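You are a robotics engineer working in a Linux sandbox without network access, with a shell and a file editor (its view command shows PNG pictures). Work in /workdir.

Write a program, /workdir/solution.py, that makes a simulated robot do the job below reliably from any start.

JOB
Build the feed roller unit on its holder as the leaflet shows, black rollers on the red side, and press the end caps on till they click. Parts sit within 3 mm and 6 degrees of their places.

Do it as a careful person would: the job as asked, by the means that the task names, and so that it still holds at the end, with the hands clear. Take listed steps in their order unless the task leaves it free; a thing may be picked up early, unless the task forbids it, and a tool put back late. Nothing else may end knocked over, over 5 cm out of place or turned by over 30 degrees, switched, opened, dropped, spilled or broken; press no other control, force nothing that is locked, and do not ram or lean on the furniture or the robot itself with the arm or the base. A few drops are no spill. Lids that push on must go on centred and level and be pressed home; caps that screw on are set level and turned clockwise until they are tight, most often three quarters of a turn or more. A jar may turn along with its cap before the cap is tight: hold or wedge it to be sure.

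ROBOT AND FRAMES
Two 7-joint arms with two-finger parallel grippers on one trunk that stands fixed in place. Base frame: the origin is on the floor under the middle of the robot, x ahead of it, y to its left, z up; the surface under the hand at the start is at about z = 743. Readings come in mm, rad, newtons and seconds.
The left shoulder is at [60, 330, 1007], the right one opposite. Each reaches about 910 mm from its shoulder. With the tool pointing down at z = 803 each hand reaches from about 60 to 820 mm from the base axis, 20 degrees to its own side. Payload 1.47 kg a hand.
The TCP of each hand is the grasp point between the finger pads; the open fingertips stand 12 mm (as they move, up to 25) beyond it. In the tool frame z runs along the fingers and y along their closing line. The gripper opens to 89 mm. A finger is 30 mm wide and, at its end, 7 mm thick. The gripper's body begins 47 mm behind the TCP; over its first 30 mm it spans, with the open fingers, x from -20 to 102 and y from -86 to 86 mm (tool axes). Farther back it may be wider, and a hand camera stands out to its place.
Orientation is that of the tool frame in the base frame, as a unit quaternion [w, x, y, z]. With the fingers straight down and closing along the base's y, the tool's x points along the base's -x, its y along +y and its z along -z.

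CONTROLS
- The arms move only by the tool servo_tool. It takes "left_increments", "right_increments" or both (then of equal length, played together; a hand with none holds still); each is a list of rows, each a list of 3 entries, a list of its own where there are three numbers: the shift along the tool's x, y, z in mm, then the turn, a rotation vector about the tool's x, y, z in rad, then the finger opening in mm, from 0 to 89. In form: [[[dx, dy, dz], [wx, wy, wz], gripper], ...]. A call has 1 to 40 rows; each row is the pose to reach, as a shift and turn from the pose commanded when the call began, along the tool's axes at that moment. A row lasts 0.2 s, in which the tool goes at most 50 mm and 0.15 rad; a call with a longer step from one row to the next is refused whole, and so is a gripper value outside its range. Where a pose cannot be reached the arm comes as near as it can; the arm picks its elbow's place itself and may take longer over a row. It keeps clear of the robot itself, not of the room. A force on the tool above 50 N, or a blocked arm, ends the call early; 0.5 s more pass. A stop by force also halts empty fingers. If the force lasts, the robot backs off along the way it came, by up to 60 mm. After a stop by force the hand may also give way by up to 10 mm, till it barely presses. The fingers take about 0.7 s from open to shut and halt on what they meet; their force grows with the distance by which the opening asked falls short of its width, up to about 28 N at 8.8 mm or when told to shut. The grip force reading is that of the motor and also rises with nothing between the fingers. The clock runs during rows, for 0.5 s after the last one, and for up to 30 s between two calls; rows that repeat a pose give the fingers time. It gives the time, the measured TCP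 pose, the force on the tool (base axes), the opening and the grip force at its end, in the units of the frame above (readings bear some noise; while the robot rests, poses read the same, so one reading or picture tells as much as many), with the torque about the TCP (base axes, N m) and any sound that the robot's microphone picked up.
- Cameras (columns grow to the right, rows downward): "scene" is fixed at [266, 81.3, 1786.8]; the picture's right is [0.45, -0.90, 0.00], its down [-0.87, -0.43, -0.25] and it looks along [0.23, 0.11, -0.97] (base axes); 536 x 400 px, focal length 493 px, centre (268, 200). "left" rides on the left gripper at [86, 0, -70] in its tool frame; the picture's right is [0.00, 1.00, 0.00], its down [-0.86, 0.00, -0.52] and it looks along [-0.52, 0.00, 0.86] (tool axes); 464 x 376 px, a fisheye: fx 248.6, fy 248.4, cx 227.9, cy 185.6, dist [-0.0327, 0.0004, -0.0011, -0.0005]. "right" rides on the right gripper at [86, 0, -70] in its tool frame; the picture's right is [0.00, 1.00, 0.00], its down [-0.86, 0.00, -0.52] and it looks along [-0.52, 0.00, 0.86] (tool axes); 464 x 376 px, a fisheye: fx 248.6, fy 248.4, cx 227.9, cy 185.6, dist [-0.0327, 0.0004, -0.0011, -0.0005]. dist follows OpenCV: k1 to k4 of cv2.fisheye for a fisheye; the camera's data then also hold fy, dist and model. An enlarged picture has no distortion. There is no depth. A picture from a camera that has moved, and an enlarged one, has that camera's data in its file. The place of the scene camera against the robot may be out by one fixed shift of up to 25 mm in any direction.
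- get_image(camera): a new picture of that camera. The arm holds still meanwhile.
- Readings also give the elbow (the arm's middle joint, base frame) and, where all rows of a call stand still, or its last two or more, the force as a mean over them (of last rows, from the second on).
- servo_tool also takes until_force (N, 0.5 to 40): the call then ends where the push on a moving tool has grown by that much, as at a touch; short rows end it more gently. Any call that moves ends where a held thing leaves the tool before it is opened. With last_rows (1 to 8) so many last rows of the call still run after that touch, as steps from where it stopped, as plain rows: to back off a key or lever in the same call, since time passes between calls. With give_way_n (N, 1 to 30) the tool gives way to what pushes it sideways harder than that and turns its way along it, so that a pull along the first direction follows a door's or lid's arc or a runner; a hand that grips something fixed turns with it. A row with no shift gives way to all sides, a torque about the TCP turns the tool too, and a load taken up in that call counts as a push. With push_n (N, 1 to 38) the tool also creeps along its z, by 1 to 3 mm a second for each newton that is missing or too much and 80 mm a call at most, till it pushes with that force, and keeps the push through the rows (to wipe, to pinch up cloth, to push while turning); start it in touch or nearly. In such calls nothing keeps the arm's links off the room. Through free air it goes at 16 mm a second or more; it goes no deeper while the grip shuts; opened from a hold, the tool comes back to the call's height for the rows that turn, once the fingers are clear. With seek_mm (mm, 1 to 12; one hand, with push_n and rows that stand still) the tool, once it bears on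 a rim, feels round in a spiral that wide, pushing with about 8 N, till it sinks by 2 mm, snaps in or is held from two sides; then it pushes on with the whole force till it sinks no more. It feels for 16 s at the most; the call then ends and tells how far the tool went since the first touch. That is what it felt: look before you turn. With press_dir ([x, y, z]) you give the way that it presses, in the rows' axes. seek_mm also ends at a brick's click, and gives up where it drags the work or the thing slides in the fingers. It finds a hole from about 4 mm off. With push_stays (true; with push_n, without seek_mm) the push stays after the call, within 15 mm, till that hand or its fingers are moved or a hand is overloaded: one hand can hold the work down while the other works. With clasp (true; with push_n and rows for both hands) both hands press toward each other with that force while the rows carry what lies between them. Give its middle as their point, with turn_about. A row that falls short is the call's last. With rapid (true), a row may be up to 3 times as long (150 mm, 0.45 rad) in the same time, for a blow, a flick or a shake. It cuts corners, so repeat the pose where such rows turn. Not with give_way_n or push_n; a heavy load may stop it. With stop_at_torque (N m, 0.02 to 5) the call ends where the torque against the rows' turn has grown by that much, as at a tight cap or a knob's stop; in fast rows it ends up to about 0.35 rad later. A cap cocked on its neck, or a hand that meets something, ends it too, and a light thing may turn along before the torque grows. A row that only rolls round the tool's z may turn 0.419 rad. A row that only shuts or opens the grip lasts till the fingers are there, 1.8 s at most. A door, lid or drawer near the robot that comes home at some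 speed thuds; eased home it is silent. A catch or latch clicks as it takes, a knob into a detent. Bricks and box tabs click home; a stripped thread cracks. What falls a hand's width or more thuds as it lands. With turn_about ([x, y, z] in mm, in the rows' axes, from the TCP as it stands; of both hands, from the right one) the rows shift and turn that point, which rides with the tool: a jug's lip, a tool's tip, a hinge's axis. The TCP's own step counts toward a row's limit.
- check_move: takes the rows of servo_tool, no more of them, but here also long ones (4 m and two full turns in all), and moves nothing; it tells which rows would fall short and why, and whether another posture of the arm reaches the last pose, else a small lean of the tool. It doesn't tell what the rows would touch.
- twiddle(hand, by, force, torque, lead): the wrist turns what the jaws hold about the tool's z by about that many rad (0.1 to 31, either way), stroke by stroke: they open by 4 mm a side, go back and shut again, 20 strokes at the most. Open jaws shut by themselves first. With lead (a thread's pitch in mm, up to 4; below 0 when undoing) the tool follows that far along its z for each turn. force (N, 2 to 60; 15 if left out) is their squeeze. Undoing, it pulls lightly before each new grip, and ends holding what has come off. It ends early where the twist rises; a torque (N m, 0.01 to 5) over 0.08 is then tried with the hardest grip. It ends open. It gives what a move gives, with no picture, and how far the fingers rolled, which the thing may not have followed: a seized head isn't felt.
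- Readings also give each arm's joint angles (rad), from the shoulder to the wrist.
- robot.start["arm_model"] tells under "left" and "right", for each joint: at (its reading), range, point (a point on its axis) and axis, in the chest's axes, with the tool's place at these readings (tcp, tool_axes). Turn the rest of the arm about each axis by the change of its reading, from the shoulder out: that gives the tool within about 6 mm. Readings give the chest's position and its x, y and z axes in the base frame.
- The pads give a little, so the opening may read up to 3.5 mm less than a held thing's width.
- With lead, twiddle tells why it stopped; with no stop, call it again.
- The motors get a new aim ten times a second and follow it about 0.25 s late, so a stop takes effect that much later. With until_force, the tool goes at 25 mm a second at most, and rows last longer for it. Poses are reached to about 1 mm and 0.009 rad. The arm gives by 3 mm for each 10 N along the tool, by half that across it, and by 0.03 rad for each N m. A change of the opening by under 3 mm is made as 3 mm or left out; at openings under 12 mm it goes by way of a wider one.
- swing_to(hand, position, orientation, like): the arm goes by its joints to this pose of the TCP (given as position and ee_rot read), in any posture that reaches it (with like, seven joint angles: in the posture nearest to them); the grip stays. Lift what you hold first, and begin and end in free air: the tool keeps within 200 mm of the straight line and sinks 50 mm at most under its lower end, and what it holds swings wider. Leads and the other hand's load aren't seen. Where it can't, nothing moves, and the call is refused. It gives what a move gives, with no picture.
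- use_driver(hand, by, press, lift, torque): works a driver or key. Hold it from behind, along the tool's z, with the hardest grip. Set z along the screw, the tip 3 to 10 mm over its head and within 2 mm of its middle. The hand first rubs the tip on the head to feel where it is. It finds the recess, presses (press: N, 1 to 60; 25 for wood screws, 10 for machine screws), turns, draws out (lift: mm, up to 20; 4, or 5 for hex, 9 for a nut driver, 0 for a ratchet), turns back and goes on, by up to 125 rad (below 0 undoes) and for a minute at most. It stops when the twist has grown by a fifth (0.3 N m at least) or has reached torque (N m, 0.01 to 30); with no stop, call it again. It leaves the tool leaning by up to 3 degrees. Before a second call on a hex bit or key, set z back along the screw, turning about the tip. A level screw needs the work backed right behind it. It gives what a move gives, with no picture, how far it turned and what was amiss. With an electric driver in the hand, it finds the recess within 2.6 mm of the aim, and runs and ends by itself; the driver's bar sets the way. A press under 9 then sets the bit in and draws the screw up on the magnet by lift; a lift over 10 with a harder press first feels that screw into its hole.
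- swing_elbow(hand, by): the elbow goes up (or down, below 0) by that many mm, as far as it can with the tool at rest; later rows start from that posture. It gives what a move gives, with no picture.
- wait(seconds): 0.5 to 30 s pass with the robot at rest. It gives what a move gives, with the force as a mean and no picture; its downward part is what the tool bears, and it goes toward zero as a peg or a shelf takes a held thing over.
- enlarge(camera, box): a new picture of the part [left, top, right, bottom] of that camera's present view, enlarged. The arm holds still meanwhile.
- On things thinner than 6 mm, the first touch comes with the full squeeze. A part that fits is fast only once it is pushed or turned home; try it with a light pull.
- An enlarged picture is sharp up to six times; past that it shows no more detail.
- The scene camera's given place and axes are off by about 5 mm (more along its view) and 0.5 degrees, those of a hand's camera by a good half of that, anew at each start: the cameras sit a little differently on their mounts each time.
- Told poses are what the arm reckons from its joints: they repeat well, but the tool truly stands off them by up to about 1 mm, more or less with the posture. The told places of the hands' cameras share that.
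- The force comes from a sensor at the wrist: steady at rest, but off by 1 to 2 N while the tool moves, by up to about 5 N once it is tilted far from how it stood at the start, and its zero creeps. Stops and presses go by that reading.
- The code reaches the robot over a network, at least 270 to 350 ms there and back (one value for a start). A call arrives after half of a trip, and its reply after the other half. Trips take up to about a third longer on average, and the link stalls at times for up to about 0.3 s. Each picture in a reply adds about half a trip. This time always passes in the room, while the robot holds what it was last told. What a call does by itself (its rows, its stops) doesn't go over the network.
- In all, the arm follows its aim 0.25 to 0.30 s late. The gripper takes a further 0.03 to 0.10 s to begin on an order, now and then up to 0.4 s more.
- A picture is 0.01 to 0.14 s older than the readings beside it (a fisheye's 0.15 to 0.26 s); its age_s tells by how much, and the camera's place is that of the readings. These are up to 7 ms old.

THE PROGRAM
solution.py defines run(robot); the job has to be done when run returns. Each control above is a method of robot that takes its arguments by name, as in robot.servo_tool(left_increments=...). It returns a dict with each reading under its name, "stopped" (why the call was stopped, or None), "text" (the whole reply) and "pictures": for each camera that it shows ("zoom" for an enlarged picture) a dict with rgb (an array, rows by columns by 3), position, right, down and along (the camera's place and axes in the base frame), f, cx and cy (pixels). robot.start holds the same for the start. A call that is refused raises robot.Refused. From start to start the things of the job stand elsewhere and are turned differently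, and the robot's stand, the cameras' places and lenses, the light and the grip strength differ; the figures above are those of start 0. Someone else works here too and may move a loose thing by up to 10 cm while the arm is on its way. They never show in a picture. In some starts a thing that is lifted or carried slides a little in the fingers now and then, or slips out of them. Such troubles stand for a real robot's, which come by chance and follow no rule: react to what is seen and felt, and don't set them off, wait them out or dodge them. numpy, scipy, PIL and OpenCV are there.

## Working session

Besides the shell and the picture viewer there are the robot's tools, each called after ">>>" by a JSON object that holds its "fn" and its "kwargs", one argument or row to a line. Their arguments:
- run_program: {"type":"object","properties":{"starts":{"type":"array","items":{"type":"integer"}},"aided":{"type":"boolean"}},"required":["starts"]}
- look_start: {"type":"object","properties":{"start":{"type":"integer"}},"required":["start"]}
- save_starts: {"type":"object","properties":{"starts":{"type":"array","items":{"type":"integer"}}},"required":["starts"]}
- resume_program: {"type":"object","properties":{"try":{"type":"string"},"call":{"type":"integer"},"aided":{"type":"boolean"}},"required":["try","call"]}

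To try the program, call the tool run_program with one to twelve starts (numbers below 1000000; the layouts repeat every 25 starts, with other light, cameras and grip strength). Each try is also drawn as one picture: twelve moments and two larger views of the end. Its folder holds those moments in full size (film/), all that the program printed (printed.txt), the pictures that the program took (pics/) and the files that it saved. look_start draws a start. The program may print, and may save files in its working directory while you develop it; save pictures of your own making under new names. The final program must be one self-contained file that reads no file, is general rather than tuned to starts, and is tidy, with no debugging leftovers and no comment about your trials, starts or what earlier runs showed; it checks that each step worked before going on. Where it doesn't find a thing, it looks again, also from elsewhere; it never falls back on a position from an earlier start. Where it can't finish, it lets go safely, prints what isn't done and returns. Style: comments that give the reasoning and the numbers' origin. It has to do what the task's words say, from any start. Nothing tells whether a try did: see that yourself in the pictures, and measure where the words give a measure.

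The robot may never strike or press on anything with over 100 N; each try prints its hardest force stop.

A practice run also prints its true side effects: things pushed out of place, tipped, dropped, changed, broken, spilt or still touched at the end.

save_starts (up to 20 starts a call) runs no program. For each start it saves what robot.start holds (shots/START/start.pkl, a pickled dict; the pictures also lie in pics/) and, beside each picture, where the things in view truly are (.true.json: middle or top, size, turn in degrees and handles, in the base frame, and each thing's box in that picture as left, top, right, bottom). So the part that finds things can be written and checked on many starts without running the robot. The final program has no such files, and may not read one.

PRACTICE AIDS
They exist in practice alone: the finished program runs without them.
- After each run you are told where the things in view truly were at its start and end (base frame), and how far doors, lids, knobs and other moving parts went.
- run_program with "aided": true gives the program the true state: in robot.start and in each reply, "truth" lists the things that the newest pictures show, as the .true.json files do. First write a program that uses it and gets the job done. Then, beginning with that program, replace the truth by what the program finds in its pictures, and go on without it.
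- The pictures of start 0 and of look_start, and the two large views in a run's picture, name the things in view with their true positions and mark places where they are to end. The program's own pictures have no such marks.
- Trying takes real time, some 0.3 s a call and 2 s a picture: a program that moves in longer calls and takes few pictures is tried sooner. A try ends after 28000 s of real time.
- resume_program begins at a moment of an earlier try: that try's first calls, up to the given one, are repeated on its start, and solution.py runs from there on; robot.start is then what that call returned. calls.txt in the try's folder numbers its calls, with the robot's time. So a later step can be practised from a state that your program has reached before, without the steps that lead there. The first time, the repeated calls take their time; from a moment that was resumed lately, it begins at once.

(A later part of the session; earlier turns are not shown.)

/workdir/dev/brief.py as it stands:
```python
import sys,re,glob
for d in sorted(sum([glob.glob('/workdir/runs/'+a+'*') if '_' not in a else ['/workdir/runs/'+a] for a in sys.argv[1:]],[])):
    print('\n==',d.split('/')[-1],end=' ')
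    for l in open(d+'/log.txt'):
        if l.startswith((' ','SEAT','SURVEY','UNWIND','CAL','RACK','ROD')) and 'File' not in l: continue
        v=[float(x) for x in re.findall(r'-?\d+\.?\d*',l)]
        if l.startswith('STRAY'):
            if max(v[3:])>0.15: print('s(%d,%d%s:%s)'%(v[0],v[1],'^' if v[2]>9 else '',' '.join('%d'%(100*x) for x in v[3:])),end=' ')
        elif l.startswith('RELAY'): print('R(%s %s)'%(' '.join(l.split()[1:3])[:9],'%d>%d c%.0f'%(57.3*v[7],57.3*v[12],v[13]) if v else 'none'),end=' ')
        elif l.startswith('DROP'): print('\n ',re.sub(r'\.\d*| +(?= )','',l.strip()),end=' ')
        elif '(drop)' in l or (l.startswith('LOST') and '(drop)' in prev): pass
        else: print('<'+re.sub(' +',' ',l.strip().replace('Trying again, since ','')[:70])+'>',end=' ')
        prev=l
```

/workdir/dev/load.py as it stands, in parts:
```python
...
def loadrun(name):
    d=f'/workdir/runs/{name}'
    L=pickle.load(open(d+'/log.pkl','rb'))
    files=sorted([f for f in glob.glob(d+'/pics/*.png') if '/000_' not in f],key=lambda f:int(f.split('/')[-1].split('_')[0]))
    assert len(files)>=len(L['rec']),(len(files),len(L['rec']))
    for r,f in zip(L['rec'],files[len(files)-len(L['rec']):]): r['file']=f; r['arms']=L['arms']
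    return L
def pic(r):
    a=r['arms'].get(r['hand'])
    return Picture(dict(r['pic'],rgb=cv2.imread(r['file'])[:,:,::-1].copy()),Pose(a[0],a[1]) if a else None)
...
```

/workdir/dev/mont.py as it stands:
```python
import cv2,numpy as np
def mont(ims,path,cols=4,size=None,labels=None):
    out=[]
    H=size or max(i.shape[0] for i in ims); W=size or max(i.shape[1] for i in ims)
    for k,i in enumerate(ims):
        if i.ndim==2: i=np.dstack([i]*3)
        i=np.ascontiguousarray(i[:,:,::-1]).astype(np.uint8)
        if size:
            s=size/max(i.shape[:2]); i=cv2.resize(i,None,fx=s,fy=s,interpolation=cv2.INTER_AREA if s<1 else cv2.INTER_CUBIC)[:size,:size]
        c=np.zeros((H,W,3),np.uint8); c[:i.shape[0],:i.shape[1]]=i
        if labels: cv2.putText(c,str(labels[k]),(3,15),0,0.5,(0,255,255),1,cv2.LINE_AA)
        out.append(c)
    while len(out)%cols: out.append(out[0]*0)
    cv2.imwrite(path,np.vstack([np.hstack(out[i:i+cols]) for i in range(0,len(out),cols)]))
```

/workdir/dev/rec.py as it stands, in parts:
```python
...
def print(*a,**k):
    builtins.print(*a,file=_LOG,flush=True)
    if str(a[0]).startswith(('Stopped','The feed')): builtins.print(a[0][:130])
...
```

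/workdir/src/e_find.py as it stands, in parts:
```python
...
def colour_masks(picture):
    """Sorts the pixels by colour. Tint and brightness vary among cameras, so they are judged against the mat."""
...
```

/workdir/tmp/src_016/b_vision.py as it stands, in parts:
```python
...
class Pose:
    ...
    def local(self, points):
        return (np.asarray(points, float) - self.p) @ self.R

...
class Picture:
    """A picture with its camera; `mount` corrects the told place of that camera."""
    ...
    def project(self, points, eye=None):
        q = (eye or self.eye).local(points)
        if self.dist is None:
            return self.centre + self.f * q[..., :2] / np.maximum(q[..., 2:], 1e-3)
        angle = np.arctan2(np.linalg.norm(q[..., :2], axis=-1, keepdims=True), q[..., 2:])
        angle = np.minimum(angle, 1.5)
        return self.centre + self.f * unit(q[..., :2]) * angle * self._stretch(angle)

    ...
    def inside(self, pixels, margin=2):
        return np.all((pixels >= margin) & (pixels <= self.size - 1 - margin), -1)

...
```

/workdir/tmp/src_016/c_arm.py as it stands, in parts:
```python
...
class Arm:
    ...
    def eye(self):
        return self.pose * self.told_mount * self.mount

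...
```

>>> {"fn": "run_program", "kwargs": {
  "starts": [50,51,52,53,54,55,56,57,58,59,60,61]
}}

```text
start 50: the program ran to its end; ended at 991 s after 515 calls; force stops 0; side effects: none; picture: runs/017_start50/film.png
truly, at the start (base frame, mm): roller shaft middle [529.0, 275.0, 832.0], turned -95.0 degrees; black pillar middle [525.0, 227.0, 808.0], turned -95.0 degrees; bearing plate middle [330.0, 158.0, 751.0], turned -80.0 degrees; short steel spacer middle [542.0, 385.0, 750.0], turned 103.0 degrees; black rubber roller middle [379.0, 410.0, 756.0], turned -98.0 degrees; short steel spacer middle [675.0, 40.0, 750.0], turned 62.0 degrees; black rubber roller middle [623.0, 311.0, 756.0], turned 162.0 degrees; long brass spacer middle [449.0, 304.0, 754.0], turned 10.0 degrees; yellow drive gear middle [439.0, 179.0, 751.0], turned 46.0 degrees; roller shaft middle [649.0, -124.0, 832.0], turned -90.0 degrees; black pillar middle [650.0, -76.0, 808.0], turned -90.0 degrees; bearing plate middle [642.0, 189.0, 751.0], turned 133.0 degrees; short steel spacer middle [717.0, 75.0, 750.0], turned 19.0 degrees; white pinch roller middle [503.0, -21.0, 756.0], turned -53.0 degrees; short steel spacer middle [553.0, -116.0, 750.0], turned -70.0 degrees; white pinch roller middle [670.0, -200.0, 756.0], turned -123.0 degrees
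truly, at the end (base frame, mm): roller shaft middle [554.0, 111.0, 826.0], turned -163.0 degrees; black pillar middle [550.0, 145.0, 825.0], turned -170.0 degrees; bearing plate middle [556.0, 91.0, 777.0], turned -84.0 degrees; short steel spacer middle [554.0, 111.0, 788.0], turned 61.0 degrees; black rubber roller middle [554.0, 111.0, 804.0], turned -173.0 degrees; short steel spacer middle [554.0, 111.0, 860.0], turned -12.0 degrees; black rubber roller middle [554.0, 111.0, 844.0], turned 118.0 degrees; long brass spacer middle [554.0, 111.0, 824.0], turned -18.0 degrees; yellow drive gear middle [554.0, 111.0, 884.0], turned -13.0 degrees; roller shaft middle [558.0, 72.0, 826.0], turned -99.0 degrees; black pillar middle [562.0, 38.0, 825.0], turned -15.0 degrees; bearing plate middle [556.0, 91.0, 872.0], turned 96.0 degrees; short steel spacer middle [558.0, 71.0, 860.0], turned 19.0 degrees; white pinch roller middle [558.0, 72.0, 804.0], turned 8.0 degrees; short steel spacer middle [558.0, 72.0, 788.0], turned -41.0 degrees; white pinch roller middle [558.0, 72.0, 844.0], turned 27.0 degrees
The feed roller unit is built, and both end caps clicked.

start 51: the program ran to its end; ended at 1109 s after 554 calls; force stops 0; side effects: none; picture: runs/017_start51/film.png
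truly, at the start (base frame, mm): roller shaft middle [514.0, 297.0, 835.0], turned -86.0 degrees; black pillar middle [517.0, 249.0, 811.0], turned -86.0 degrees; bearing plate middle [399.0, 238.0, 755.0], turned 115.0 degrees; short steel spacer middle [455.0, 385.0, 754.0], turned 113.0 degrees; black rubber roller middle [404.0, 364.0, 760.0], turned -81.0 degrees; short steel spacer middle [724.0, 75.0, 754.0], turned 55.0 degrees; black rubber roller middle [691.0, 343.0, 760.0], turned -23.0 degrees; long brass spacer middle [604.0, 266.0, 758.0], turned -122.0 degrees; yellow drive gear middle [660.0, 209.0, 755.0], turned 117.0 degrees; roller shaft middle [653.0, -148.0, 835.0], turned -90.0 degrees; black pillar middle [653.0, -100.0, 811.0], turned -90.0 degrees; bearing plate middle [501.0, -30.0, 755.0], turned 120.0 degrees; short steel spacer middle [649.0, 125.0, 754.0], turned 168.0 degrees; white pinch roller middle [493.0, 90.0, 760.0], turned -136.0 degrees; short steel spacer middle [517.0, 189.0, 754.0], turned 142.0 degrees; white pinch roller middle [460.0, -250.0, 760.0], turned 82.0 degrees
truly, at the end (base frame, mm): roller shaft middle [578.0, 83.0, 829.0], turned -48.0 degrees; black pillar middle [573.0, 117.0, 828.0], turned -160.0 degrees; bearing plate middle [581.0, 63.0, 781.0], turned 98.0 degrees; short steel spacer middle [578.0, 83.0, 792.0], turned 64.0 degrees; black rubber roller middle [577.0, 83.0, 808.0], turned -126.0 degrees; short steel spacer middle [578.0, 84.0, 864.0], turned 86.0 degrees; black rubber roller middle [578.0, 83.0, 848.0], turned -67.0 degrees; long brass spacer middle [584.0, 44.0, 828.0], turned -153.0 degrees; yellow drive gear middle [578.0, 84.0, 888.0], turned 88.0 degrees; roller shaft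 middle [584.0, 44.0, 829.0], turned -92.0 degrees; black pillar middle [588.0, 10.0, 828.0], turned -15.0 degrees; bearing plate middle [581.0, 64.0, 876.0], turned 98.0 degrees; short steel spacer middle [584.0, 44.0, 792.0], turned 115.0 degrees; white pinch roller middle [584.0, 44.0, 848.0], turned 103.0 degrees; short steel spacer middle [584.0, 44.0, 864.0], turned 36.0 degrees; white pinch roller middle [584.0, 44.0, 808.0], turned 140.0 degrees
The feed roller unit is built, and both end caps clicked.

start 52: the program ran to its end; ended at 1274 s after 625 calls; force stops 0; side effects: none; picture: runs/017_start52/film.png
truly, at the start (base frame, mm): roller shaft middle [811.0, 18.0, 830.0], turned -97.0 degrees; black pillar middle [805.0, -29.0, 806.0], turned -97.0 degrees; bearing plate middle [521.0, -49.0, 750.0], turned -22.0 degrees; short steel spacer middle [711.0, 65.0, 749.0], turned -66.0 degrees; black rubber roller middle [586.0, 93.0, 755.0], turned 92.0 degrees; short steel spacer middle [465.0, -124.0, 749.0], turned 141.0 degrees; black rubber roller middle [651.0, 174.0, 755.0], turned -178.0 degrees; long brass spacer middle [557.0, 42.0, 753.0], turned -36.0 degrees; yellow drive gear middle [650.0, 64.0, 750.0], turned -76.0 degrees; roller shaft middle [712.0, -265.0, 830.0], turned -70.0 degrees; black pillar middle [696.0, -219.0, 806.0], turned -70.0 degrees; bearing plate middle [537.0, -172.0, 750.0], turned 56.0 degrees; short steel spacer middle [747.0, -412.0, 749.0], turned 7.0 degrees; white pinch roller middle [435.0, -265.0, 755.0], turned -91.0 degrees; short steel spacer middle [730.0, -8.0, 749.0], turned -16.0 degrees; white pinch roller middle [599.0, -282.0, 755.0], turned 92.0 degrees
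truly, at the end (base frame, mm): roller shaft middle [679.0, -115.0, 824.0], turned -82.0 degrees; black pillar middle [677.0, -149.0, 823.0], turned -135.0 degrees; bearing plate middle [680.0, -95.0, 870.0], turned 86.0 degrees; short steel spacer middle [679.0, -115.0, 858.0], turned -68.0 degrees; black rubber roller middle [681.0, -75.0, 803.0], turned 122.0 degrees; short steel spacer middle [681.0, -75.0, 787.0], turned -178.0 degrees; black rubber roller middle [681.0, -75.0, 842.0], turned 152.0 degrees; long brass spacer middle [679.0, -115.0, 823.0], turned -25.0 degrees; yellow drive gear middle [681.0, -75.0, 882.0], turned -47.0 degrees; roller shaft middle [681.0, -75.0, 824.0], turned 8.0 degrees; black pillar middle [684.0, -41.0, 823.0], turned 20.0 degrees; bearing plate middle [680.0, -95.0, 776.0], turned 86.0 degrees; short steel spacer middle [681.0, -75.0, 858.0], turned 6.0 degrees; white pinch roller middle [679.0, -115.0, 803.0], turned -74.0 degrees; short steel spacer middle [679.0, -115.0, 787.0], turned -42.0 degrees; white pinch roller middle [679.0, -115.0, 843.0], turned -177.0 degrees
The feed roller unit is built, and both end caps clicked.

start 53: the program ran to its end; ended at 1126 s after 565 calls; force stops 0; side effects: none; picture: runs/017_start53/film.png
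truly, at the start (base frame, mm): roller shaft middle [609.0, 363.0, 827.0], turned -47.0 degrees; black pillar middle [642.0, 329.0, 803.0], turned -47.0 degrees; bearing plate middle [505.0, 205.0, 746.0], turned -133.0 degrees; short steel spacer middle [789.0, -33.0, 745.0], turned 33.0 degrees; black rubber roller middle [672.0, 123.0, 751.0], turned -22.0 degrees; short steel spacer middle [765.0, 218.0, 745.0], turned -160.0 degrees; black rubber roller middle [651.0, 189.0, 751.0], turned 17.0 degrees; long brass spacer middle [546.0, 78.0, 749.0], turned 81.0 degrees; yellow drive gear middle [529.0, 448.0, 746.0], turned -42.0 degrees; roller shaft middle [679.0, -113.0, 827.0], turned -80.0 degrees; black pillar middle [671.0, -65.0, 803.0], turned -80.0 degrees; bearing plate middle [463.0, 30.0, 746.0], turned -111.0 degrees; short steel spacer middle [713.0, -3.0, 745.0], turned -83.0 degrees; white pinch roller middle [681.0, -183.0, 751.0], turned 31.0 degrees; short steel spacer middle [366.0, 146.0, 745.0], turned 97.0 degrees; white pinch roller middle [593.0, -223.0, 751.0], turned 15.0 degrees
truly, at the end (base frame, mm): roller shaft middle [595.0, 118.0, 821.0], turned -47.0 degrees; black pillar middle [590.0, 152.0, 820.0], turned -121.0 degrees; bearing plate middle [599.0, 98.0, 772.0], turned 100.0 degrees; short steel spacer middle [602.0, 79.0, 855.0], turned 47.0 degrees; black rubber roller middle [595.0, 118.0, 839.0], turned -81.0 degrees; short steel spacer middle [602.0, 79.0, 783.0], turned -159.0 degrees; black rubber roller middle [595.0, 118.0, 799.0], turned -85.0 degrees; long brass spacer middle [595.0, 118.0, 819.0], turned 38.0 degrees; yellow drive gear middle [596.0, 118.0, 879.0], turned -87.0 degrees; roller shaft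 middle [602.0, 79.0, 821.0], turned -92.0 degrees; black pillar middle [607.0, 45.0, 820.0], turned -5.0 degrees; bearing plate middle [599.0, 98.0, 867.0], turned 99.0 degrees; short steel spacer middle [595.0, 118.0, 855.0], turned -22.0 degrees; white pinch roller middle [602.0, 79.0, 839.0], turned 46.0 degrees; short steel spacer middle [595.0, 118.0, 783.0], turned 97.0 degrees; white pinch roller middle [602.0, 79.0, 799.0], turned 63.0 degrees
The feed roller unit is built, and both end caps clicked.

start 54: the program ran to its end; ended at 989 s after 530 calls; force stops 0; side effects: none; picture: runs/017_start54/film.png
truly, at the start (base frame, mm): roller shaft middle [778.0, -112.0, 825.0], turned -105.0 degrees; black pillar middle [766.0, -159.0, 801.0], turned -105.0 degrees; bearing plate middle [533.0, -132.0, 744.0], turned -92.0 degrees; short steel spacer middle [571.0, -196.0, 743.0], turned -143.0 degrees; black rubber roller middle [574.0, 24.0, 749.0], turned 172.0 degrees; short steel spacer middle [707.0, 80.0, 743.0], turned -61.0 degrees; black rubber roller middle [610.0, -119.0, 749.0], turned 5.0 degrees; long brass spacer middle [820.0, -31.0, 747.0], turned 112.0 degrees; yellow drive gear middle [595.0, 95.0, 744.0], turned -159.0 degrees; roller shaft middle [695.0, -427.0, 825.0], turned -111.0 degrees; black pillar middle [712.0, -382.0, 801.0], turned -111.0 degrees; bearing plate middle [463.0, -346.0, 744.0], turned 67.0 degrees; short steel spacer middle [747.0, -205.0, 743.0], turned -101.0 degrees; white pinch roller middle [719.0, -263.0, 749.0], turned 178.0 degrees; short steel spacer middle [688.0, -315.0, 743.0], turned 147.0 degrees; white pinch roller middle [457.0, -474.0, 749.0], turned -67.0 degrees
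truly, at the end (base frame, mm): roller shaft middle [659.0, -212.0, 819.0], turned -114.0 degrees; black pillar middle [651.0, -244.0, 818.0], turned -45.0 degrees; bearing plate middle [665.0, -192.0, 865.0], turned -105.0 degrees; short steel spacer middle [670.0, -173.0, 853.0], turned 96.0 degrees; black rubber roller middle [670.0, -173.0, 797.0], turned 156.0 degrees; short steel spacer middle [659.0, -212.0, 853.0], turned -91.0 degrees; black rubber roller middle [670.0, -173.0, 837.0], turned 65.0 degrees; long brass spacer middle [659.0, -212.0, 817.0], turned 113.0 degrees; yellow drive gear middle [670.0, -173.0, 877.0], turned -174.0 degrees; roller shaft middle [670.0, -173.0, 819.0], turned -139.0 degrees; black pillar middle [678.0, -140.0, 818.0], turned -20.0 degrees; bearing plate middle [665.0, -192.0, 770.0], turned 75.0 degrees; white pinch roller middle [659.0, -212.0, 837.0], turned -92.0 degrees; short steel spacer middle [659.0, -212.0, 781.0], turned 113.0 degrees; white pinch roller middle [659.0, -212.0, 797.0], turned -7.0 degrees; long brass spacer middle [670.0, -173.0, 817.0], turned 96.0 degrees
The feed roller unit is built, and both end caps clicked.

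start 55: the program ran to its end; ended at 1070 s after 553 calls; force stops 0; side effects: none; picture: runs/017_start55/film.png
truly, at the start (base frame, mm): roller shaft middle [720.0, 151.0, 828.0], turned -110.0 degrees; black pillar middle [704.0, 106.0, 804.0], turned -110.0 degrees; bearing plate middle [560.0, -264.0, 748.0], turned -25.0 degrees; short steel spacer middle [782.0, -93.0, 747.0], turned 61.0 degrees; black rubber roller middle [568.0, 134.0, 753.0], turned -64.0 degrees; short steel spacer middle [567.0, -202.0, 747.0], turned 40.0 degrees; black rubber roller middle [494.0, 106.0, 753.0], turned 44.0 degrees; long brass spacer middle [591.0, 51.0, 751.0], turned 90.0 degrees; yellow drive gear middle [499.0, 10.0, 748.0], turned -68.0 degrees; roller shaft middle [676.0, -358.0, 828.0], turned -109.0 degrees; black pillar middle [692.0, -312.0, 804.0], turned -109.0 degrees; bearing plate middle [540.0, -106.0, 748.0], turned 99.0 degrees; short steel spacer middle [711.0, -431.0, 747.0], turned -121.0 degrees; white pinch roller middle [438.0, -210.0, 753.0], turned -140.0 degrees; short steel spacer middle [585.0, -327.0, 747.0], turned 2.0 degrees; white pinch roller middle [643.0, -431.0, 753.0], turned 46.0 degrees
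truly, at the end (base frame, mm): roller shaft middle [618.0, -128.0, 822.0], turned -139.0 degrees; black pillar middle [615.0, -162.0, 821.0], turned -64.0 degrees; bearing plate middle [619.0, -108.0, 774.0], turned 86.0 degrees; short steel spacer middle [618.0, -128.0, 856.0], turned 106.0 degrees; black rubber roller middle [621.0, -88.0, 840.0], turned -48.0 degrees; short steel spacer middle [621.0, -88.0, 856.0], turned 11.0 degrees; black rubber roller middle [621.0, -88.0, 800.0], turned 59.0 degrees; long brass spacer middle [618.0, -128.0, 821.0], turned 71.0 degrees; yellow drive gear middle [621.0, -88.0, 880.0], turned -68.0 degrees; roller shaft middle [621.0, -88.0, 822.0], turned -128.0 degrees; black pillar middle [623.0, -54.0, 821.0], turned -34.0 degrees; bearing plate middle [619.0, -108.0, 868.0], turned 86.0 degrees; short steel spacer middle [618.0, -128.0, 785.0], turned -43.0 degrees; white pinch roller middle [618.0, -128.0, 801.0], turned -110.0 degrees; short steel spacer middle [621.0, -88.0, 785.0], turned 59.0 degrees; white pinch roller middle [618.0, -128.0, 840.0], turned 92.0 degrees
The feed roller unit is built, and both end caps clicked.

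start 56: the program ran to its end; ended at 1034 s after 540 calls; force stops 0; side effects: none; picture: runs/017_start56/film.png
truly, at the start (base frame, mm): roller shaft middle [700.0, 377.0, 836.0], turned -80.0 degrees; black pillar middle [708.0, 329.0, 812.0], turned -80.0 degrees; bearing plate middle [486.0, 194.0, 756.0], turned 3.0 degrees; short steel spacer middle [612.0, -74.0, 755.0], turned 93.0 degrees; black rubber roller middle [764.0, 442.0, 761.0], turned 68.0 degrees; short steel spacer middle [761.0, 120.0, 755.0], turned 100.0 degrees; black rubber roller middle [579.0, 370.0, 761.0], turned 5.0 degrees; long brass spacer middle [635.0, 441.0, 759.0], turned -34.0 degrees; yellow drive gear middle [746.0, 200.0, 756.0], turned -52.0 degrees; roller shaft middle [745.0, -55.0, 836.0], turned -72.0 degrees; black pillar middle [730.0, -9.0, 812.0], turned -72.0 degrees; bearing plate middle [482.0, 31.0, 756.0], turned -107.0 degrees; short steel spacer middle [606.0, -164.0, 755.0], turned 159.0 degrees; white pinch roller middle [692.0, 138.0, 761.0], turned 19.0 degrees; short steel spacer middle [533.0, -50.0, 755.0], turned -145.0 degrees; white pinch roller middle [843.0, -77.0, 761.0], turned -59.0 degrees
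truly, at the end (base frame, mm): roller shaft middle [622.0, 157.0, 830.0], turned -45.0 degrees; black pillar middle [614.0, 191.0, 829.0], turned -155.0 degrees; bearing plate middle [627.0, 138.0, 782.0], turned -77.0 degrees; short steel spacer middle [631.0, 118.0, 793.0], turned 106.0 degrees; black rubber roller middle [622.0, 157.0, 849.0], turned 25.0 degrees; short steel spacer middle [622.0, 157.0, 865.0], turned 86.0 degrees; black rubber roller middle [622.0, 157.0, 809.0], turned -51.0 degrees; long brass spacer middle [622.0, 157.0, 829.0], turned -64.0 degrees; yellow drive gear middle [622.0, 157.0, 888.0], turned -68.0 degrees; roller shaft middle [631.0, 118.0, 830.0], turned -62.0 degrees; black pillar middle [639.0, 86.0, 829.0], turned -116.0 degrees; bearing plate middle [627.0, 138.0, 876.0], turned -77.0 degrees; short steel spacer middle [631.0, 118.0, 865.0], turned 159.0 degrees; white pinch roller middle [631.0, 118.0, 809.0], turned -40.0 degrees; short steel spacer middle [622.0, 157.0, 793.0], turned -141.0 degrees; white pinch roller middle [631.0, 118.0, 849.0], turned 16.0 degrees
The feed roller unit is built, and both end caps clicked.

start 57: the program ran to its end; ended at 1308 s after 671 calls; force stops 0; side effects: none; picture: runs/017_start57/film.png
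truly, at the start (base frame, mm): roller shaft middle [745.0, 242.0, 832.0], turned -87.0 degrees; black pillar middle [748.0, 194.0, 808.0], turned -87.0 degrees; bearing plate middle [768.0, 70.0, 752.0], turned 137.0 degrees; short steel spacer middle [543.0, -150.0, 751.0], turned -109.0 degrees; black rubber roller middle [669.0, 337.0, 757.0], turned -54.0 degrees; short steel spacer middle [569.0, 91.0, 751.0], turned 29.0 degrees; black rubber roller middle [611.0, 268.0, 757.0], turned -105.0 degrees; long brass spacer middle [496.0, 109.0, 755.0], turned -133.0 degrees; yellow drive gear middle [406.0, 333.0, 752.0], turned 170.0 degrees; roller shaft middle [719.0, -181.0, 832.0], turned -86.0 degrees; black pillar middle [716.0, -134.0, 808.0], turned -86.0 degrees; bearing plate middle [474.0, -18.0, 752.0], turned -76.0 degrees; short steel spacer middle [520.0, -14.0, 751.0], turned 29.0 degrees; white pinch roller middle [492.0, -177.0, 757.0], turned 135.0 degrees; short steel spacer middle [610.0, 186.0, 751.0], turned -144.0 degrees; white pinch roller middle [649.0, -76.0, 757.0], turned -85.0 degrees
truly, at the end (base frame, mm): black pillar middle [641.0, 116.0, 825.0], turned -162.0 degrees; bearing plate middle [649.0, 63.0, 873.0], turned 98.0 degrees; short steel spacer middle [646.0, 82.0, 861.0], turned -90.0 degrees; black rubber roller middle [646.0, 82.0, 845.0], turned -98.0 degrees; short steel spacer middle [651.0, 43.0, 861.0], turned -61.0 degrees; black rubber roller middle [646.0, 82.0, 805.0], turned -148.0 degrees; long brass spacer middle [646.0, 82.0, 825.0], turned -149.0 degrees; yellow drive gear middle [646.0, 82.0, 885.0], turned 140.0 degrees; roller shaft middle [652.0, 43.0, 826.0], turned -70.0 degrees; black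 pillar middle [656.0, 9.0, 825.0], turned -25.0 degrees; bearing plate middle [649.0, 63.0, 778.0], turned -82.0 degrees; white pinch roller middle [651.0, 43.0, 805.0], turned 91.0 degrees; white pinch roller middle [651.0, 43.0, 845.0], turned -85.0 degrees; long brass spacer middle [651.0, 43.0, 825.0], turned 150.0 degrees; blue thumb wheel middle [652.0, 43.0, 885.0], turned 100.0 degrees; red end cap middle [646.0, 82.0, 899.0], turned -133.0 degrees
The feed roller unit is built, and both end caps clicked.

start 58: the program ran to its end; ended at 1052 s after 544 calls; force stops 0; side effects: none; picture: runs/017_start58/film.png
truly, at the start (base frame, mm): roller shaft middle [726.0, 48.0, 816.0], turned -96.0 degrees; black pillar middle [721.0, 0.0, 792.0], turned -96.0 degrees; bearing plate middle [605.0, 56.0, 736.0], turned 178.0 degrees; short steel spacer middle [558.0, 155.0, 735.0], turned -56.0 degrees; black rubber roller middle [696.0, -73.0, 741.0], turned -154.0 degrees; short steel spacer middle [653.0, -191.0, 735.0], turned 159.0 degrees; black rubber roller middle [463.0, -122.0, 741.0], turned 40.0 degrees; long brass spacer middle [468.0, -284.0, 739.0], turned 69.0 degrees; yellow drive gear middle [469.0, 122.0, 736.0], turned -180.0 degrees; roller shaft middle [626.0, -410.0, 816.0], turned -85.0 degrees; black pillar middle [622.0, -362.0, 792.0], turned -85.0 degrees; bearing plate middle [695.0, -244.0, 736.0], turned -93.0 degrees; short steel spacer middle [524.0, -99.0, 735.0], turned 155.0 degrees; white pinch roller middle [506.0, -213.0, 741.0], turned -25.0 degrees; short steel spacer middle [372.0, -394.0, 735.0], turned -7.0 degrees; white pinch roller middle [487.0, -432.0, 741.0], turned -14.0 degrees
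truly, at the end (base frame, mm): roller shaft middle [579.0, -180.0, 810.0], turned -86.0 degrees; black pillar middle [573.0, -213.0, 809.0], turned -50.0 degrees; bearing plate middle [583.0, -160.0, 762.0], turned -101.0 degrees; short steel spacer middle [587.0, -140.0, 845.0], turned -41.0 degrees; black rubber roller middle [587.0, -140.0, 829.0], turned 146.0 degrees; short steel spacer middle [579.0, -180.0, 773.0], turned -138.0 degrees; black rubber roller middle [587.0, -140.0, 789.0], turned 57.0 degrees; long brass spacer middle [587.0, -140.0, 809.0], turned 115.0 degrees; yellow drive gear middle [587.0, -140.0, 869.0], turned -179.0 degrees; roller shaft middle [587.0, -140.0, 810.0], turned -23.0 degrees; black pillar middle [593.0, -107.0, 809.0], turned 5.0 degrees; bearing plate middle [583.0, -160.0, 857.0], turned -101.0 degrees; short steel spacer middle [579.0, -180.0, 845.0], turned -159.0 degrees; white pinch roller middle [579.0, -180.0, 829.0], turned 50.0 degrees; short steel spacer middle [586.0, -140.0, 773.0], turned 94.0 degrees; white pinch roller middle [579.0, -180.0, 789.0], turned 90.0 degrees
The feed roller unit is built, and both end caps clicked.

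start 59: the program ran to its end; ended at 1105 s after 551 calls; force stops 0; side effects: none; picture: runs/017_start59/film.png
truly, at the start (base frame, mm): roller shaft middle [535.0, 87.0, 832.0], turned -111.0 degrees; black pillar middle [518.0, 42.0, 808.0], turned -111.0 degrees; bearing plate middle [433.0, -36.0, 752.0], turned -107.0 degrees; short steel spacer middle [686.0, -278.0, 751.0], turned 102.0 degrees; black rubber roller middle [567.0, 160.0, 757.0], turned -170.0 degrees; short steel spacer middle [676.0, -13.0, 751.0], turned 162.0 degrees; black rubber roller middle [652.0, 128.0, 757.0], turned 156.0 degrees; long brass spacer middle [496.0, 158.0, 755.0], turned 44.0 degrees; yellow drive gear middle [684.0, -95.0, 752.0], turned 122.0 degrees; roller shaft middle [606.0, -312.0, 832.0], turned -95.0 degrees; black pillar middle [610.0, -264.0, 808.0], turned -95.0 degrees; bearing plate middle [464.0, -275.0, 752.0], turned -121.0 degrees; short steel spacer middle [610.0, -392.0, 751.0], turned -79.0 degrees; white pinch roller middle [559.0, -393.0, 757.0], turned 86.0 degrees; short steel spacer middle [530.0, -331.0, 751.0], turned -97.0 degrees; white pinch roller middle [364.0, -198.0, 757.0], turned -121.0 degrees
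truly, at the end (base frame, mm): roller shaft middle [560.0, -104.0, 826.0], turned -84.0 degrees; black pillar middle [557.0, -138.0, 825.0], turned -36.0 degrees; bearing plate middle [562.0, -84.0, 872.0], turned -95.0 degrees; short steel spacer middle [564.0, -64.0, 861.0], turned -168.0 degrees; black rubber roller middle [564.0, -64.0, 805.0], turned 85.0 degrees; short steel spacer middle [560.0, -104.0, 861.0], turned 177.0 degrees; black rubber roller middle [564.0, -64.0, 845.0], turned 111.0 degrees; long brass spacer middle [564.0, -64.0, 825.0], turned 32.0 degrees; yellow drive gear middle [564.0, -64.0, 884.0], turned 107.0 degrees; roller shaft middle [564.0, -64.0, 826.0], turned -128.0 degrees; black pillar middle [567.0, -30.0, 825.0], turned -6.0 degrees; bearing plate middle [562.0, -84.0, 778.0], turned -95.0 degrees; short steel spacer middle [560.0, -104.0, 789.0], turned -20.0 degrees; white pinch roller middle [560.0, -104.0, 845.0], turned 146.0 degrees; short steel spacer middle [564.0, -64.0, 789.0], turned -31.0 degrees; white pinch roller middle [560.0, -104.0, 805.0], turned -134.0 degrees
The feed roller unit is built, and both end caps clicked.

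start 60: the program ran to its end; ended at 1090 s after 560 calls; force stops 0; side effects: none; picture: runs/017_start60/film.png
truly, at the start (base frame, mm): roller shaft middle [726.0, 117.0, 831.0], turned -126.0 degrees; black pillar middle [698.0, 78.0, 807.0], turned -126.0 degrees; bearing plate middle [615.0, 169.0, 750.0], turned 102.0 degrees; short steel spacer middle [552.0, -112.0, 749.0], turned 7.0 degrees; black rubber roller middle [521.0, 180.0, 755.0], turned 169.0 degrees; short steel spacer middle [465.0, 26.0, 749.0], turned -26.0 degrees; black rubber roller middle [711.0, 277.0, 755.0], turned 108.0 degrees; long brass spacer middle [546.0, 11.0, 753.0], turned -113.0 degrees; yellow drive gear middle [541.0, 313.0, 750.0], turned -1.0 degrees; roller shaft middle [704.0, -250.0, 831.0], turned -97.0 degrees; black pillar middle [710.0, -202.0, 807.0], turned -97.0 degrees; bearing plate middle [500.0, -245.0, 750.0], turned -86.0 degrees; short steel spacer middle [588.0, 21.0, 749.0], turned 62.0 degrees; white pinch roller middle [638.0, -312.0, 755.0], turned 158.0 degrees; short steel spacer middle [435.0, -21.0, 749.0], turned 110.0 degrees; white pinch roller middle [441.0, -394.0, 755.0], turned 62.0 degrees
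truly, at the end (base frame, mm): roller shaft middle [632.0, -66.0, 825.0], turned -151.0 degrees; black pillar middle [629.0, -100.0, 824.0], turned 174.0 degrees; bearing plate middle [634.0, -46.0, 871.0], turned 85.0 degrees; short steel spacer middle [632.0, -66.0, 859.0], turned 67.0 degrees; black rubber roller middle [636.0, -26.0, 803.0], turned 137.0 degrees; black rubber roller middle [636.0, -26.0, 843.0], turned 63.0 degrees; long brass spacer middle [632.0, -66.0, 823.0], turned -89.0 degrees; yellow drive gear middle [541.0, 313.0, 750.0], turned -1.0 degrees; roller shaft middle [636.0, -26.0, 825.0], turned -129.0 degrees; black pillar middle [638.0, 9.0, 824.0], turned -37.0 degrees; bearing plate middle [634.0, -46.0, 776.0], turned -95.0 degrees; short steel spacer middle [632.0, -65.0, 787.0], turned 83.0 degrees; white pinch roller middle [632.0, -66.0, 843.0], turned -127.0 degrees; short steel spacer middle [636.0, -26.0, 787.0], turned 104.0 degrees; white pinch roller middle [632.0, -66.0, 803.0], turned 123.0 degrees; long brass spacer middle [636.0, -26.0, 823.0], turned 26.0 degrees
Stopped: no yellow gear is to be seen. Not done: step 11: yellow gear on the red side; step 11: blue wheel on the plain side; step

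start 61: the program ran to its end; ended at 1057 s after 560 calls; force stops 0; side effects: none; picture: runs/017_start61/film.png
truly, at the start (base frame, mm): roller shaft middle [736.0, 61.0, 825.0], turned -137.0 degrees; black pillar middle [701.0, 29.0, 802.0], turned -137.0 degrees; bearing plate middle [559.0, 35.0, 745.0], turned -13.0 degrees; short steel spacer middle [556.0, -128.0, 744.0], turned -95.0 degrees; black rubber roller middle [799.0, -155.0, 750.0], turned 37.0 degrees; short steel spacer middle [599.0, -46.0, 744.0], turned 7.0 degrees; black rubber roller middle [549.0, 102.0, 750.0], turned -29.0 degrees; long brass spacer middle [486.0, -144.0, 748.0], turned 108.0 degrees; yellow drive gear middle [677.0, 169.0, 745.0], turned -91.0 degrees; roller shaft middle [637.0, -373.0, 825.0], turned -101.0 degrees; black pillar middle [646.0, -326.0, 802.0], turned -101.0 degrees; bearing plate middle [502.0, -434.0, 745.0], turned -28.0 degrees; short steel spacer middle [589.0, -176.0, 744.0], turned 110.0 degrees; white pinch roller middle [776.0, -256.0, 750.0], turned 106.0 degrees; short steel spacer middle [713.0, -243.0, 744.0], turned 170.0 degrees; white pinch roller middle [531.0, -220.0, 750.0], turned -60.0 degrees
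truly, at the end (base frame, mm): roller shaft middle [653.0, -170.0, 819.0], turned -157.0 degrees; black pillar middle [645.0, -202.0, 819.0], turned -92.0 degrees; bearing plate middle [659.0, -150.0, 866.0], turned 76.0 degrees; short steel spacer middle [653.0, -170.0, 782.0], turned -110.0 degrees; black rubber roller middle [663.0, -131.0, 838.0], turned 112.0 degrees; short steel spacer middle [663.0, -131.0, 854.0], turned 38.0 degrees; black rubber roller middle [663.0, -131.0, 798.0], turned -75.0 degrees; long brass spacer middle [653.0, -170.0, 818.0], turned 111.0 degrees; yellow drive gear middle [664.0, -131.0, 878.0], turned -150.0 degrees; roller shaft middle [663.0, -131.0, 819.0], turned -138.0 degrees; black pillar middle [672.0, -98.0, 819.0], turned -41.0 degrees; bearing plate middle [658.0, -150.0, 771.0], turned 76.0 degrees; short steel spacer middle [663.0, -131.0, 782.0], turned 161.0 degrees; white pinch roller middle [653.0, -170.0, 838.0], turned 136.0 degrees; short steel spacer middle [653.0, -170.0, 854.0], turned -144.0 degrees; white pinch roller middle [653.0, -170.0, 798.0], turned -13.0 degrees
The feed roller unit is built, and both end caps clicked.
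```

```bash
cd /workdir; python3 dev/brief.py 017 | cut -c1-600; python3 dev/stats.py 017 -q | head -40; grep -h SURVEY runs/017_start60/log.txt; grep STRAY runs/017_start60/log.txt | head -30
```

```text
== 017_start50 <The feed roller unit is built, and both end caps clicked.> 
== 017_start51 R(end cap 0>0 c4) <The feed roller unit is built, and both end caps clicked.> 
== 017_start52 R(short ste 13>13 c7) <the right hand was stopped on its way (stopped in row 14 (right hand):> <LOST pillar [738.62 -93.74 187.12]> s(-34,-70:14 74) s(-34,-70:18 72) <the pillar slipped out of the fingers.> <LOST pillar [751.25 -85.03 87.58]> s(-50,-88:18 74) s(-50,-88:18 70) <The feed roller unit is built, and both end caps clicked.> 
== 017_start53 R(long bras 0>0 c3) <the bearing plate is not where it was.> s(-7,94:77) s(-8,95:77) <The feed roller unit is built, and both end caps clicked.> 
== 017_start54 R(short ste -6>-6 c5) <The feed roller unit is built, and both end caps clicked.> 
== 017_start55 R(bearing p 0>0 c4) <The feed roller unit is built, and both end caps clicked.> 
== 017_start56 R(white rol 0>0 c2) <The feed roller unit is built, and both end caps clicked.> 
== 017_start57 R(end cap 0>0 c5) <the shaft does not go on.> s(-102,113:22 87) s(-102,113:18 86) R(shaft lef 0>0 c9) s(199,100:14 86) s(199,100:15 86) <the left hand was stopped on its way (stopped in row 6 (left hand): th> <LOST bearing plate [747.04 73.62 112.32]> s(-7,-115:77) s(-8,-115:76) <The feed roller unit is built, and both end caps clicked.> 
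== 017_start58 R(end cap 0>0 c3) <The feed roller unit is built, and both end caps clicked.> 
== 017_start59 R(end cap 0>0 c4) <The feed roller unit is built, and both end caps clicked.> 
== 017_start60 R(short ste 0>0 c4) <Stopped: no yellow gear is to be seen. Not done: step 11: yellow gear > 
== 017_start61 R(short ste 0>0 c2) <the bearing plate is not where it was.> s(-298,161:77) s(-298,159:80) <The feed roller unit is built, and both end caps clicked.> 
start52 long brass held [-1.88 -0.7 -2.81] 0.6 0.87
start52 pillar held [-3.81 -0.2 -0.65] 1.8 0.79
start53 short stee tip [-2.53 -0.07 0. ] 0.88
start53 short stee seated [-0.14 0. 1.51] 0.46
start55 short stee seated [-0.27 -0. -2.28] 0.41
start55 short stee seated [-1.6 -0.01 55.59] 0.26
start55 pillar holder [ 0.19 -0.74 -1.52] 0.69
start57 shaft held [ 3.88 0.19 -5.03] -1.1 0.68
start57 blue wheel held [0.74 0.06 2.26] -0.8 0.94
start59 white roll held [-0.71 0.22 -3.72] 1.7 0.86
start60 short stee seated [-0.76 -0. -0.27] 0.43
start60 short stee seated [-0.25 -0. 0.37] 0.42
start60 short stee seated [ 2.23 0.06 43.94] 0.11
start60 short stee seated [-1.36 -0. 87.91] 0.13
start60 short stee seated [-0.61 -0. 98.08] 0.3
start61 bearing pl look [ 495.57 -432.8 739.3 ] [-6.29 0.25 0. ] 0.25
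start61 short stee tip [-1.95 2.06 0. ] 0.83
SURVEY [('end cap', [493.0, 83.0], 0.89), ('bearing', [615.0, 168.0], 0.83), ('black r', [521.0, 180.0], 0.79), ('short s', [464.0, 25.0], 0.72), ('black r', [711.0, 277.0], 0.81), ('rack', [712.0, 97.0], 0.85), ('rack', [706.0, -226.0], 0.95), ('short s', [552.0, -112.0], 0.74), ('blue wh', [766.0, -86.0], 0.48), ('short s', [587.0, 21.0], 0.74), ('long br', [545.0, 11.0], 0.83), ('short s', [435.0, -21.0], 0.65), ('long br', [545.0, -416.0], 0.69), ('end cap', [543.0, -358.0], 0.94), ('white r', [638.0, -312.0], 0.65), ('white r', [442.0, -394.0], 0.55), ('bearing', [500.0, -245.0], 0.82)]
STRAY yellow gear [125.18 -51.73  34.  ] [0.0, 0.0, 0.0]
STRAY yellow gear [125.41 -56.45  34.  ] [0.0, 0.0, 0.0]
STRAY yellow gear [134.72 -56.22  34.  ] [0.0, 0.02, 0.02]
STRAY yellow gear [173.52 -79.81  34.  ] [0.01, 0.01, 0.0]
STRAY yellow gear [124.41 -49.67  34.  ] [0.01, 0.0, 0.01]
STRAY yellow gear [131.95 -48.79  34.  ] [0.01, 0.0, 0.0]
STRAY yellow gear [171.62 -72.88  34.  ] [0.01, 0.0, 0.0]
STRAY yellow gear [133.05 -58.25  34.  ] [0.0, 0.0, 0.0]
STRAY yellow gear [172.77 -80.82  34.  ] [0.01, 0.0, 0.0]
```

```bash
cd /workdir/dev && cat t_det.py; cat > q.py <<'E'
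from load import *
L=loadrun('017_start60'); g=np.array([541,313,750.])
ims=[];tags=[]
for r in L['rec']:
    if r['name']!='zoom' or (r['tag'] and not r['tag'].startswith('stray')): continue
    P=Picture(dict(r['pic'],rgb=np.zeros((464,464,3),np.uint8)))
    if P.eye.local(g)[2]>0 and P.inside(P.project(g),20):
        P=pic(r); m=colour_masks(P); x,y=P.project(g+[12,0,6]).astype(int)
        print(r['n'],r['tag'],P.rgb[y,x],[k for k in m if m[k][y,x]])
        ims+=[P.rgb,np.dstack([m['gold'],m['mat'],m['white']]).astype(np.uint8)*255]; tags+=[str(r['n']),'']
mont(ims[:12],'/workdir/tmp/a.png',6,300,tags[:12])
E
python3 q.py
```

```text
from load import *
for d in sorted(sum([glob.glob('/workdir/runs/'+a+'*') for a in sys.argv[1:]],[])):
    R=loadrun(d.split('/')[-1])['rec']; i0=[i for i,r in enumerate(R) if i>2 and r['name']!='zoom'][0]; R=R[i0:i0+30]
    S=Scene(); S.holder=H=Pose(*R[0]['arms']['left'][2:]); S.table=H.p[2]-26; S.fixed=[Thing(HOLDER,H.moved(-26*UP))]
    n=0
    for r in R:
        if r['name']=='zoom':
            p=pic(r)
            for t in detect(p,ON_THE_MAT,p.on_plane(p.size/2,S.table*UP),140):
                if S.is_ours(t,p): S.note(t); n+=1
    L,q=find_leaflet([pic(r) for r in R if r['name']!='zoom'],H); S.fixed.append(Thing(LEAFLET,L))
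    S.loose=[t for t in S.loose if S.is_ours(t,None)]
    print(d.split('/')[-1],n,round(q,2),H.local(L.p)[:2].round(),[(k.name,[(H.local(t.pose.p)[:2].round().tolist(),round(float(t.support),2)) for t in S.stock(k)]) for k in ON_THE_MAT if len(S.stock(k))!=k.count],flush=True)
35  [254 255 229] ['grey']
36  [255 255 234] ['grey']
75  [254 255 220] ['grey', 'white']
510  [255 254 254] ['grey', 'white']
511  [255 255 242] ['grey']
539  [255 255 232] ['grey']
```

View /workdir/tmp/a.png

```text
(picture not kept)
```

```bash
cd /workdir/dev && cat > q.py <<'E'
from load import *
L=loadrun('017_start60'); R=[r for r in L['rec'] if 28<r['n']<100]
ims=[];tags=[]
for r in R:
    P=pic(r); g=P.rgb.astype(float); lin=(g/255)**2.2
    ims.append(P.rgb); tags.append('%d m%d md%d sat%d'%(r['n'],g.mean(),np.median(g.mean(2)),100*(g[...,1]>250).mean()))
mont(ims[:40],'/workdir/tmp/a.png',10,190,tags[:40])
for n in range(50,62):
    R=[r for r in loadrun('017_start%d'%n)['rec'] if r['name']=='zoom']
    s=np.array([(g.mean(),np.median(g.mean(2)),(g[...,1]>250).mean()) for g in (cv2.imread(r['file']) for r in R)])
    print(n,np.percentile(s[:,0],[0,10,50,90,100]).round(),np.percentile(s[:,1],[0,10,50,90,100]).round(),np.percentile(s[:,2],[50,90,100]))
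E
python3 q.py
```

```text
50 [ 86.  99. 122. 150. 178.] [ 54.  92. 119. 157. 181.] [0.   0.02 0.09]
51 [ 66.  95. 114. 136. 151.] [ 44.  95. 111. 132. 147.] [0.   0.01 0.13]
52 [ 72.  95. 113. 152. 206.] [ 54.  85. 106. 162. 221.] [0.   0.01 0.51]
53 [ 86. 112. 139. 169. 210.] [ 59. 105. 139. 177. 229.] [0.   0.06 0.57]
54 [ 76. 109. 135. 167. 193.] [ 63. 104. 130. 170. 201.] [0.02 0.15 0.45]
55 [ 68.  86. 110. 150. 196.] [ 61.  80. 108. 156. 209.] [0.  0.  0.2]
56 [ 69.  88. 108. 130. 155.] [ 52.  84. 106. 131. 150.] [0.   0.   0.04]
57 [ 60.  90. 108. 126. 144.] [ 31.  86. 106. 123. 158.] [0.   0.   0.06]
58 [ 86. 103. 130. 157. 188.] [ 68. 102. 126. 159. 204.] [0.   0.05 0.53]
59 [ 66.  91. 111. 132. 148.] [ 47.  89. 109. 133. 144.] [0.   0.01 0.04]
60 [ 96. 121. 143. 181. 216.] [ 82. 113. 139. 192. 233.] [0.01 0.24 0.68]
61 [ 70.  90. 106. 128. 166.] [ 57.  88. 104. 129. 202.] [0.   0.01 0.04]
```

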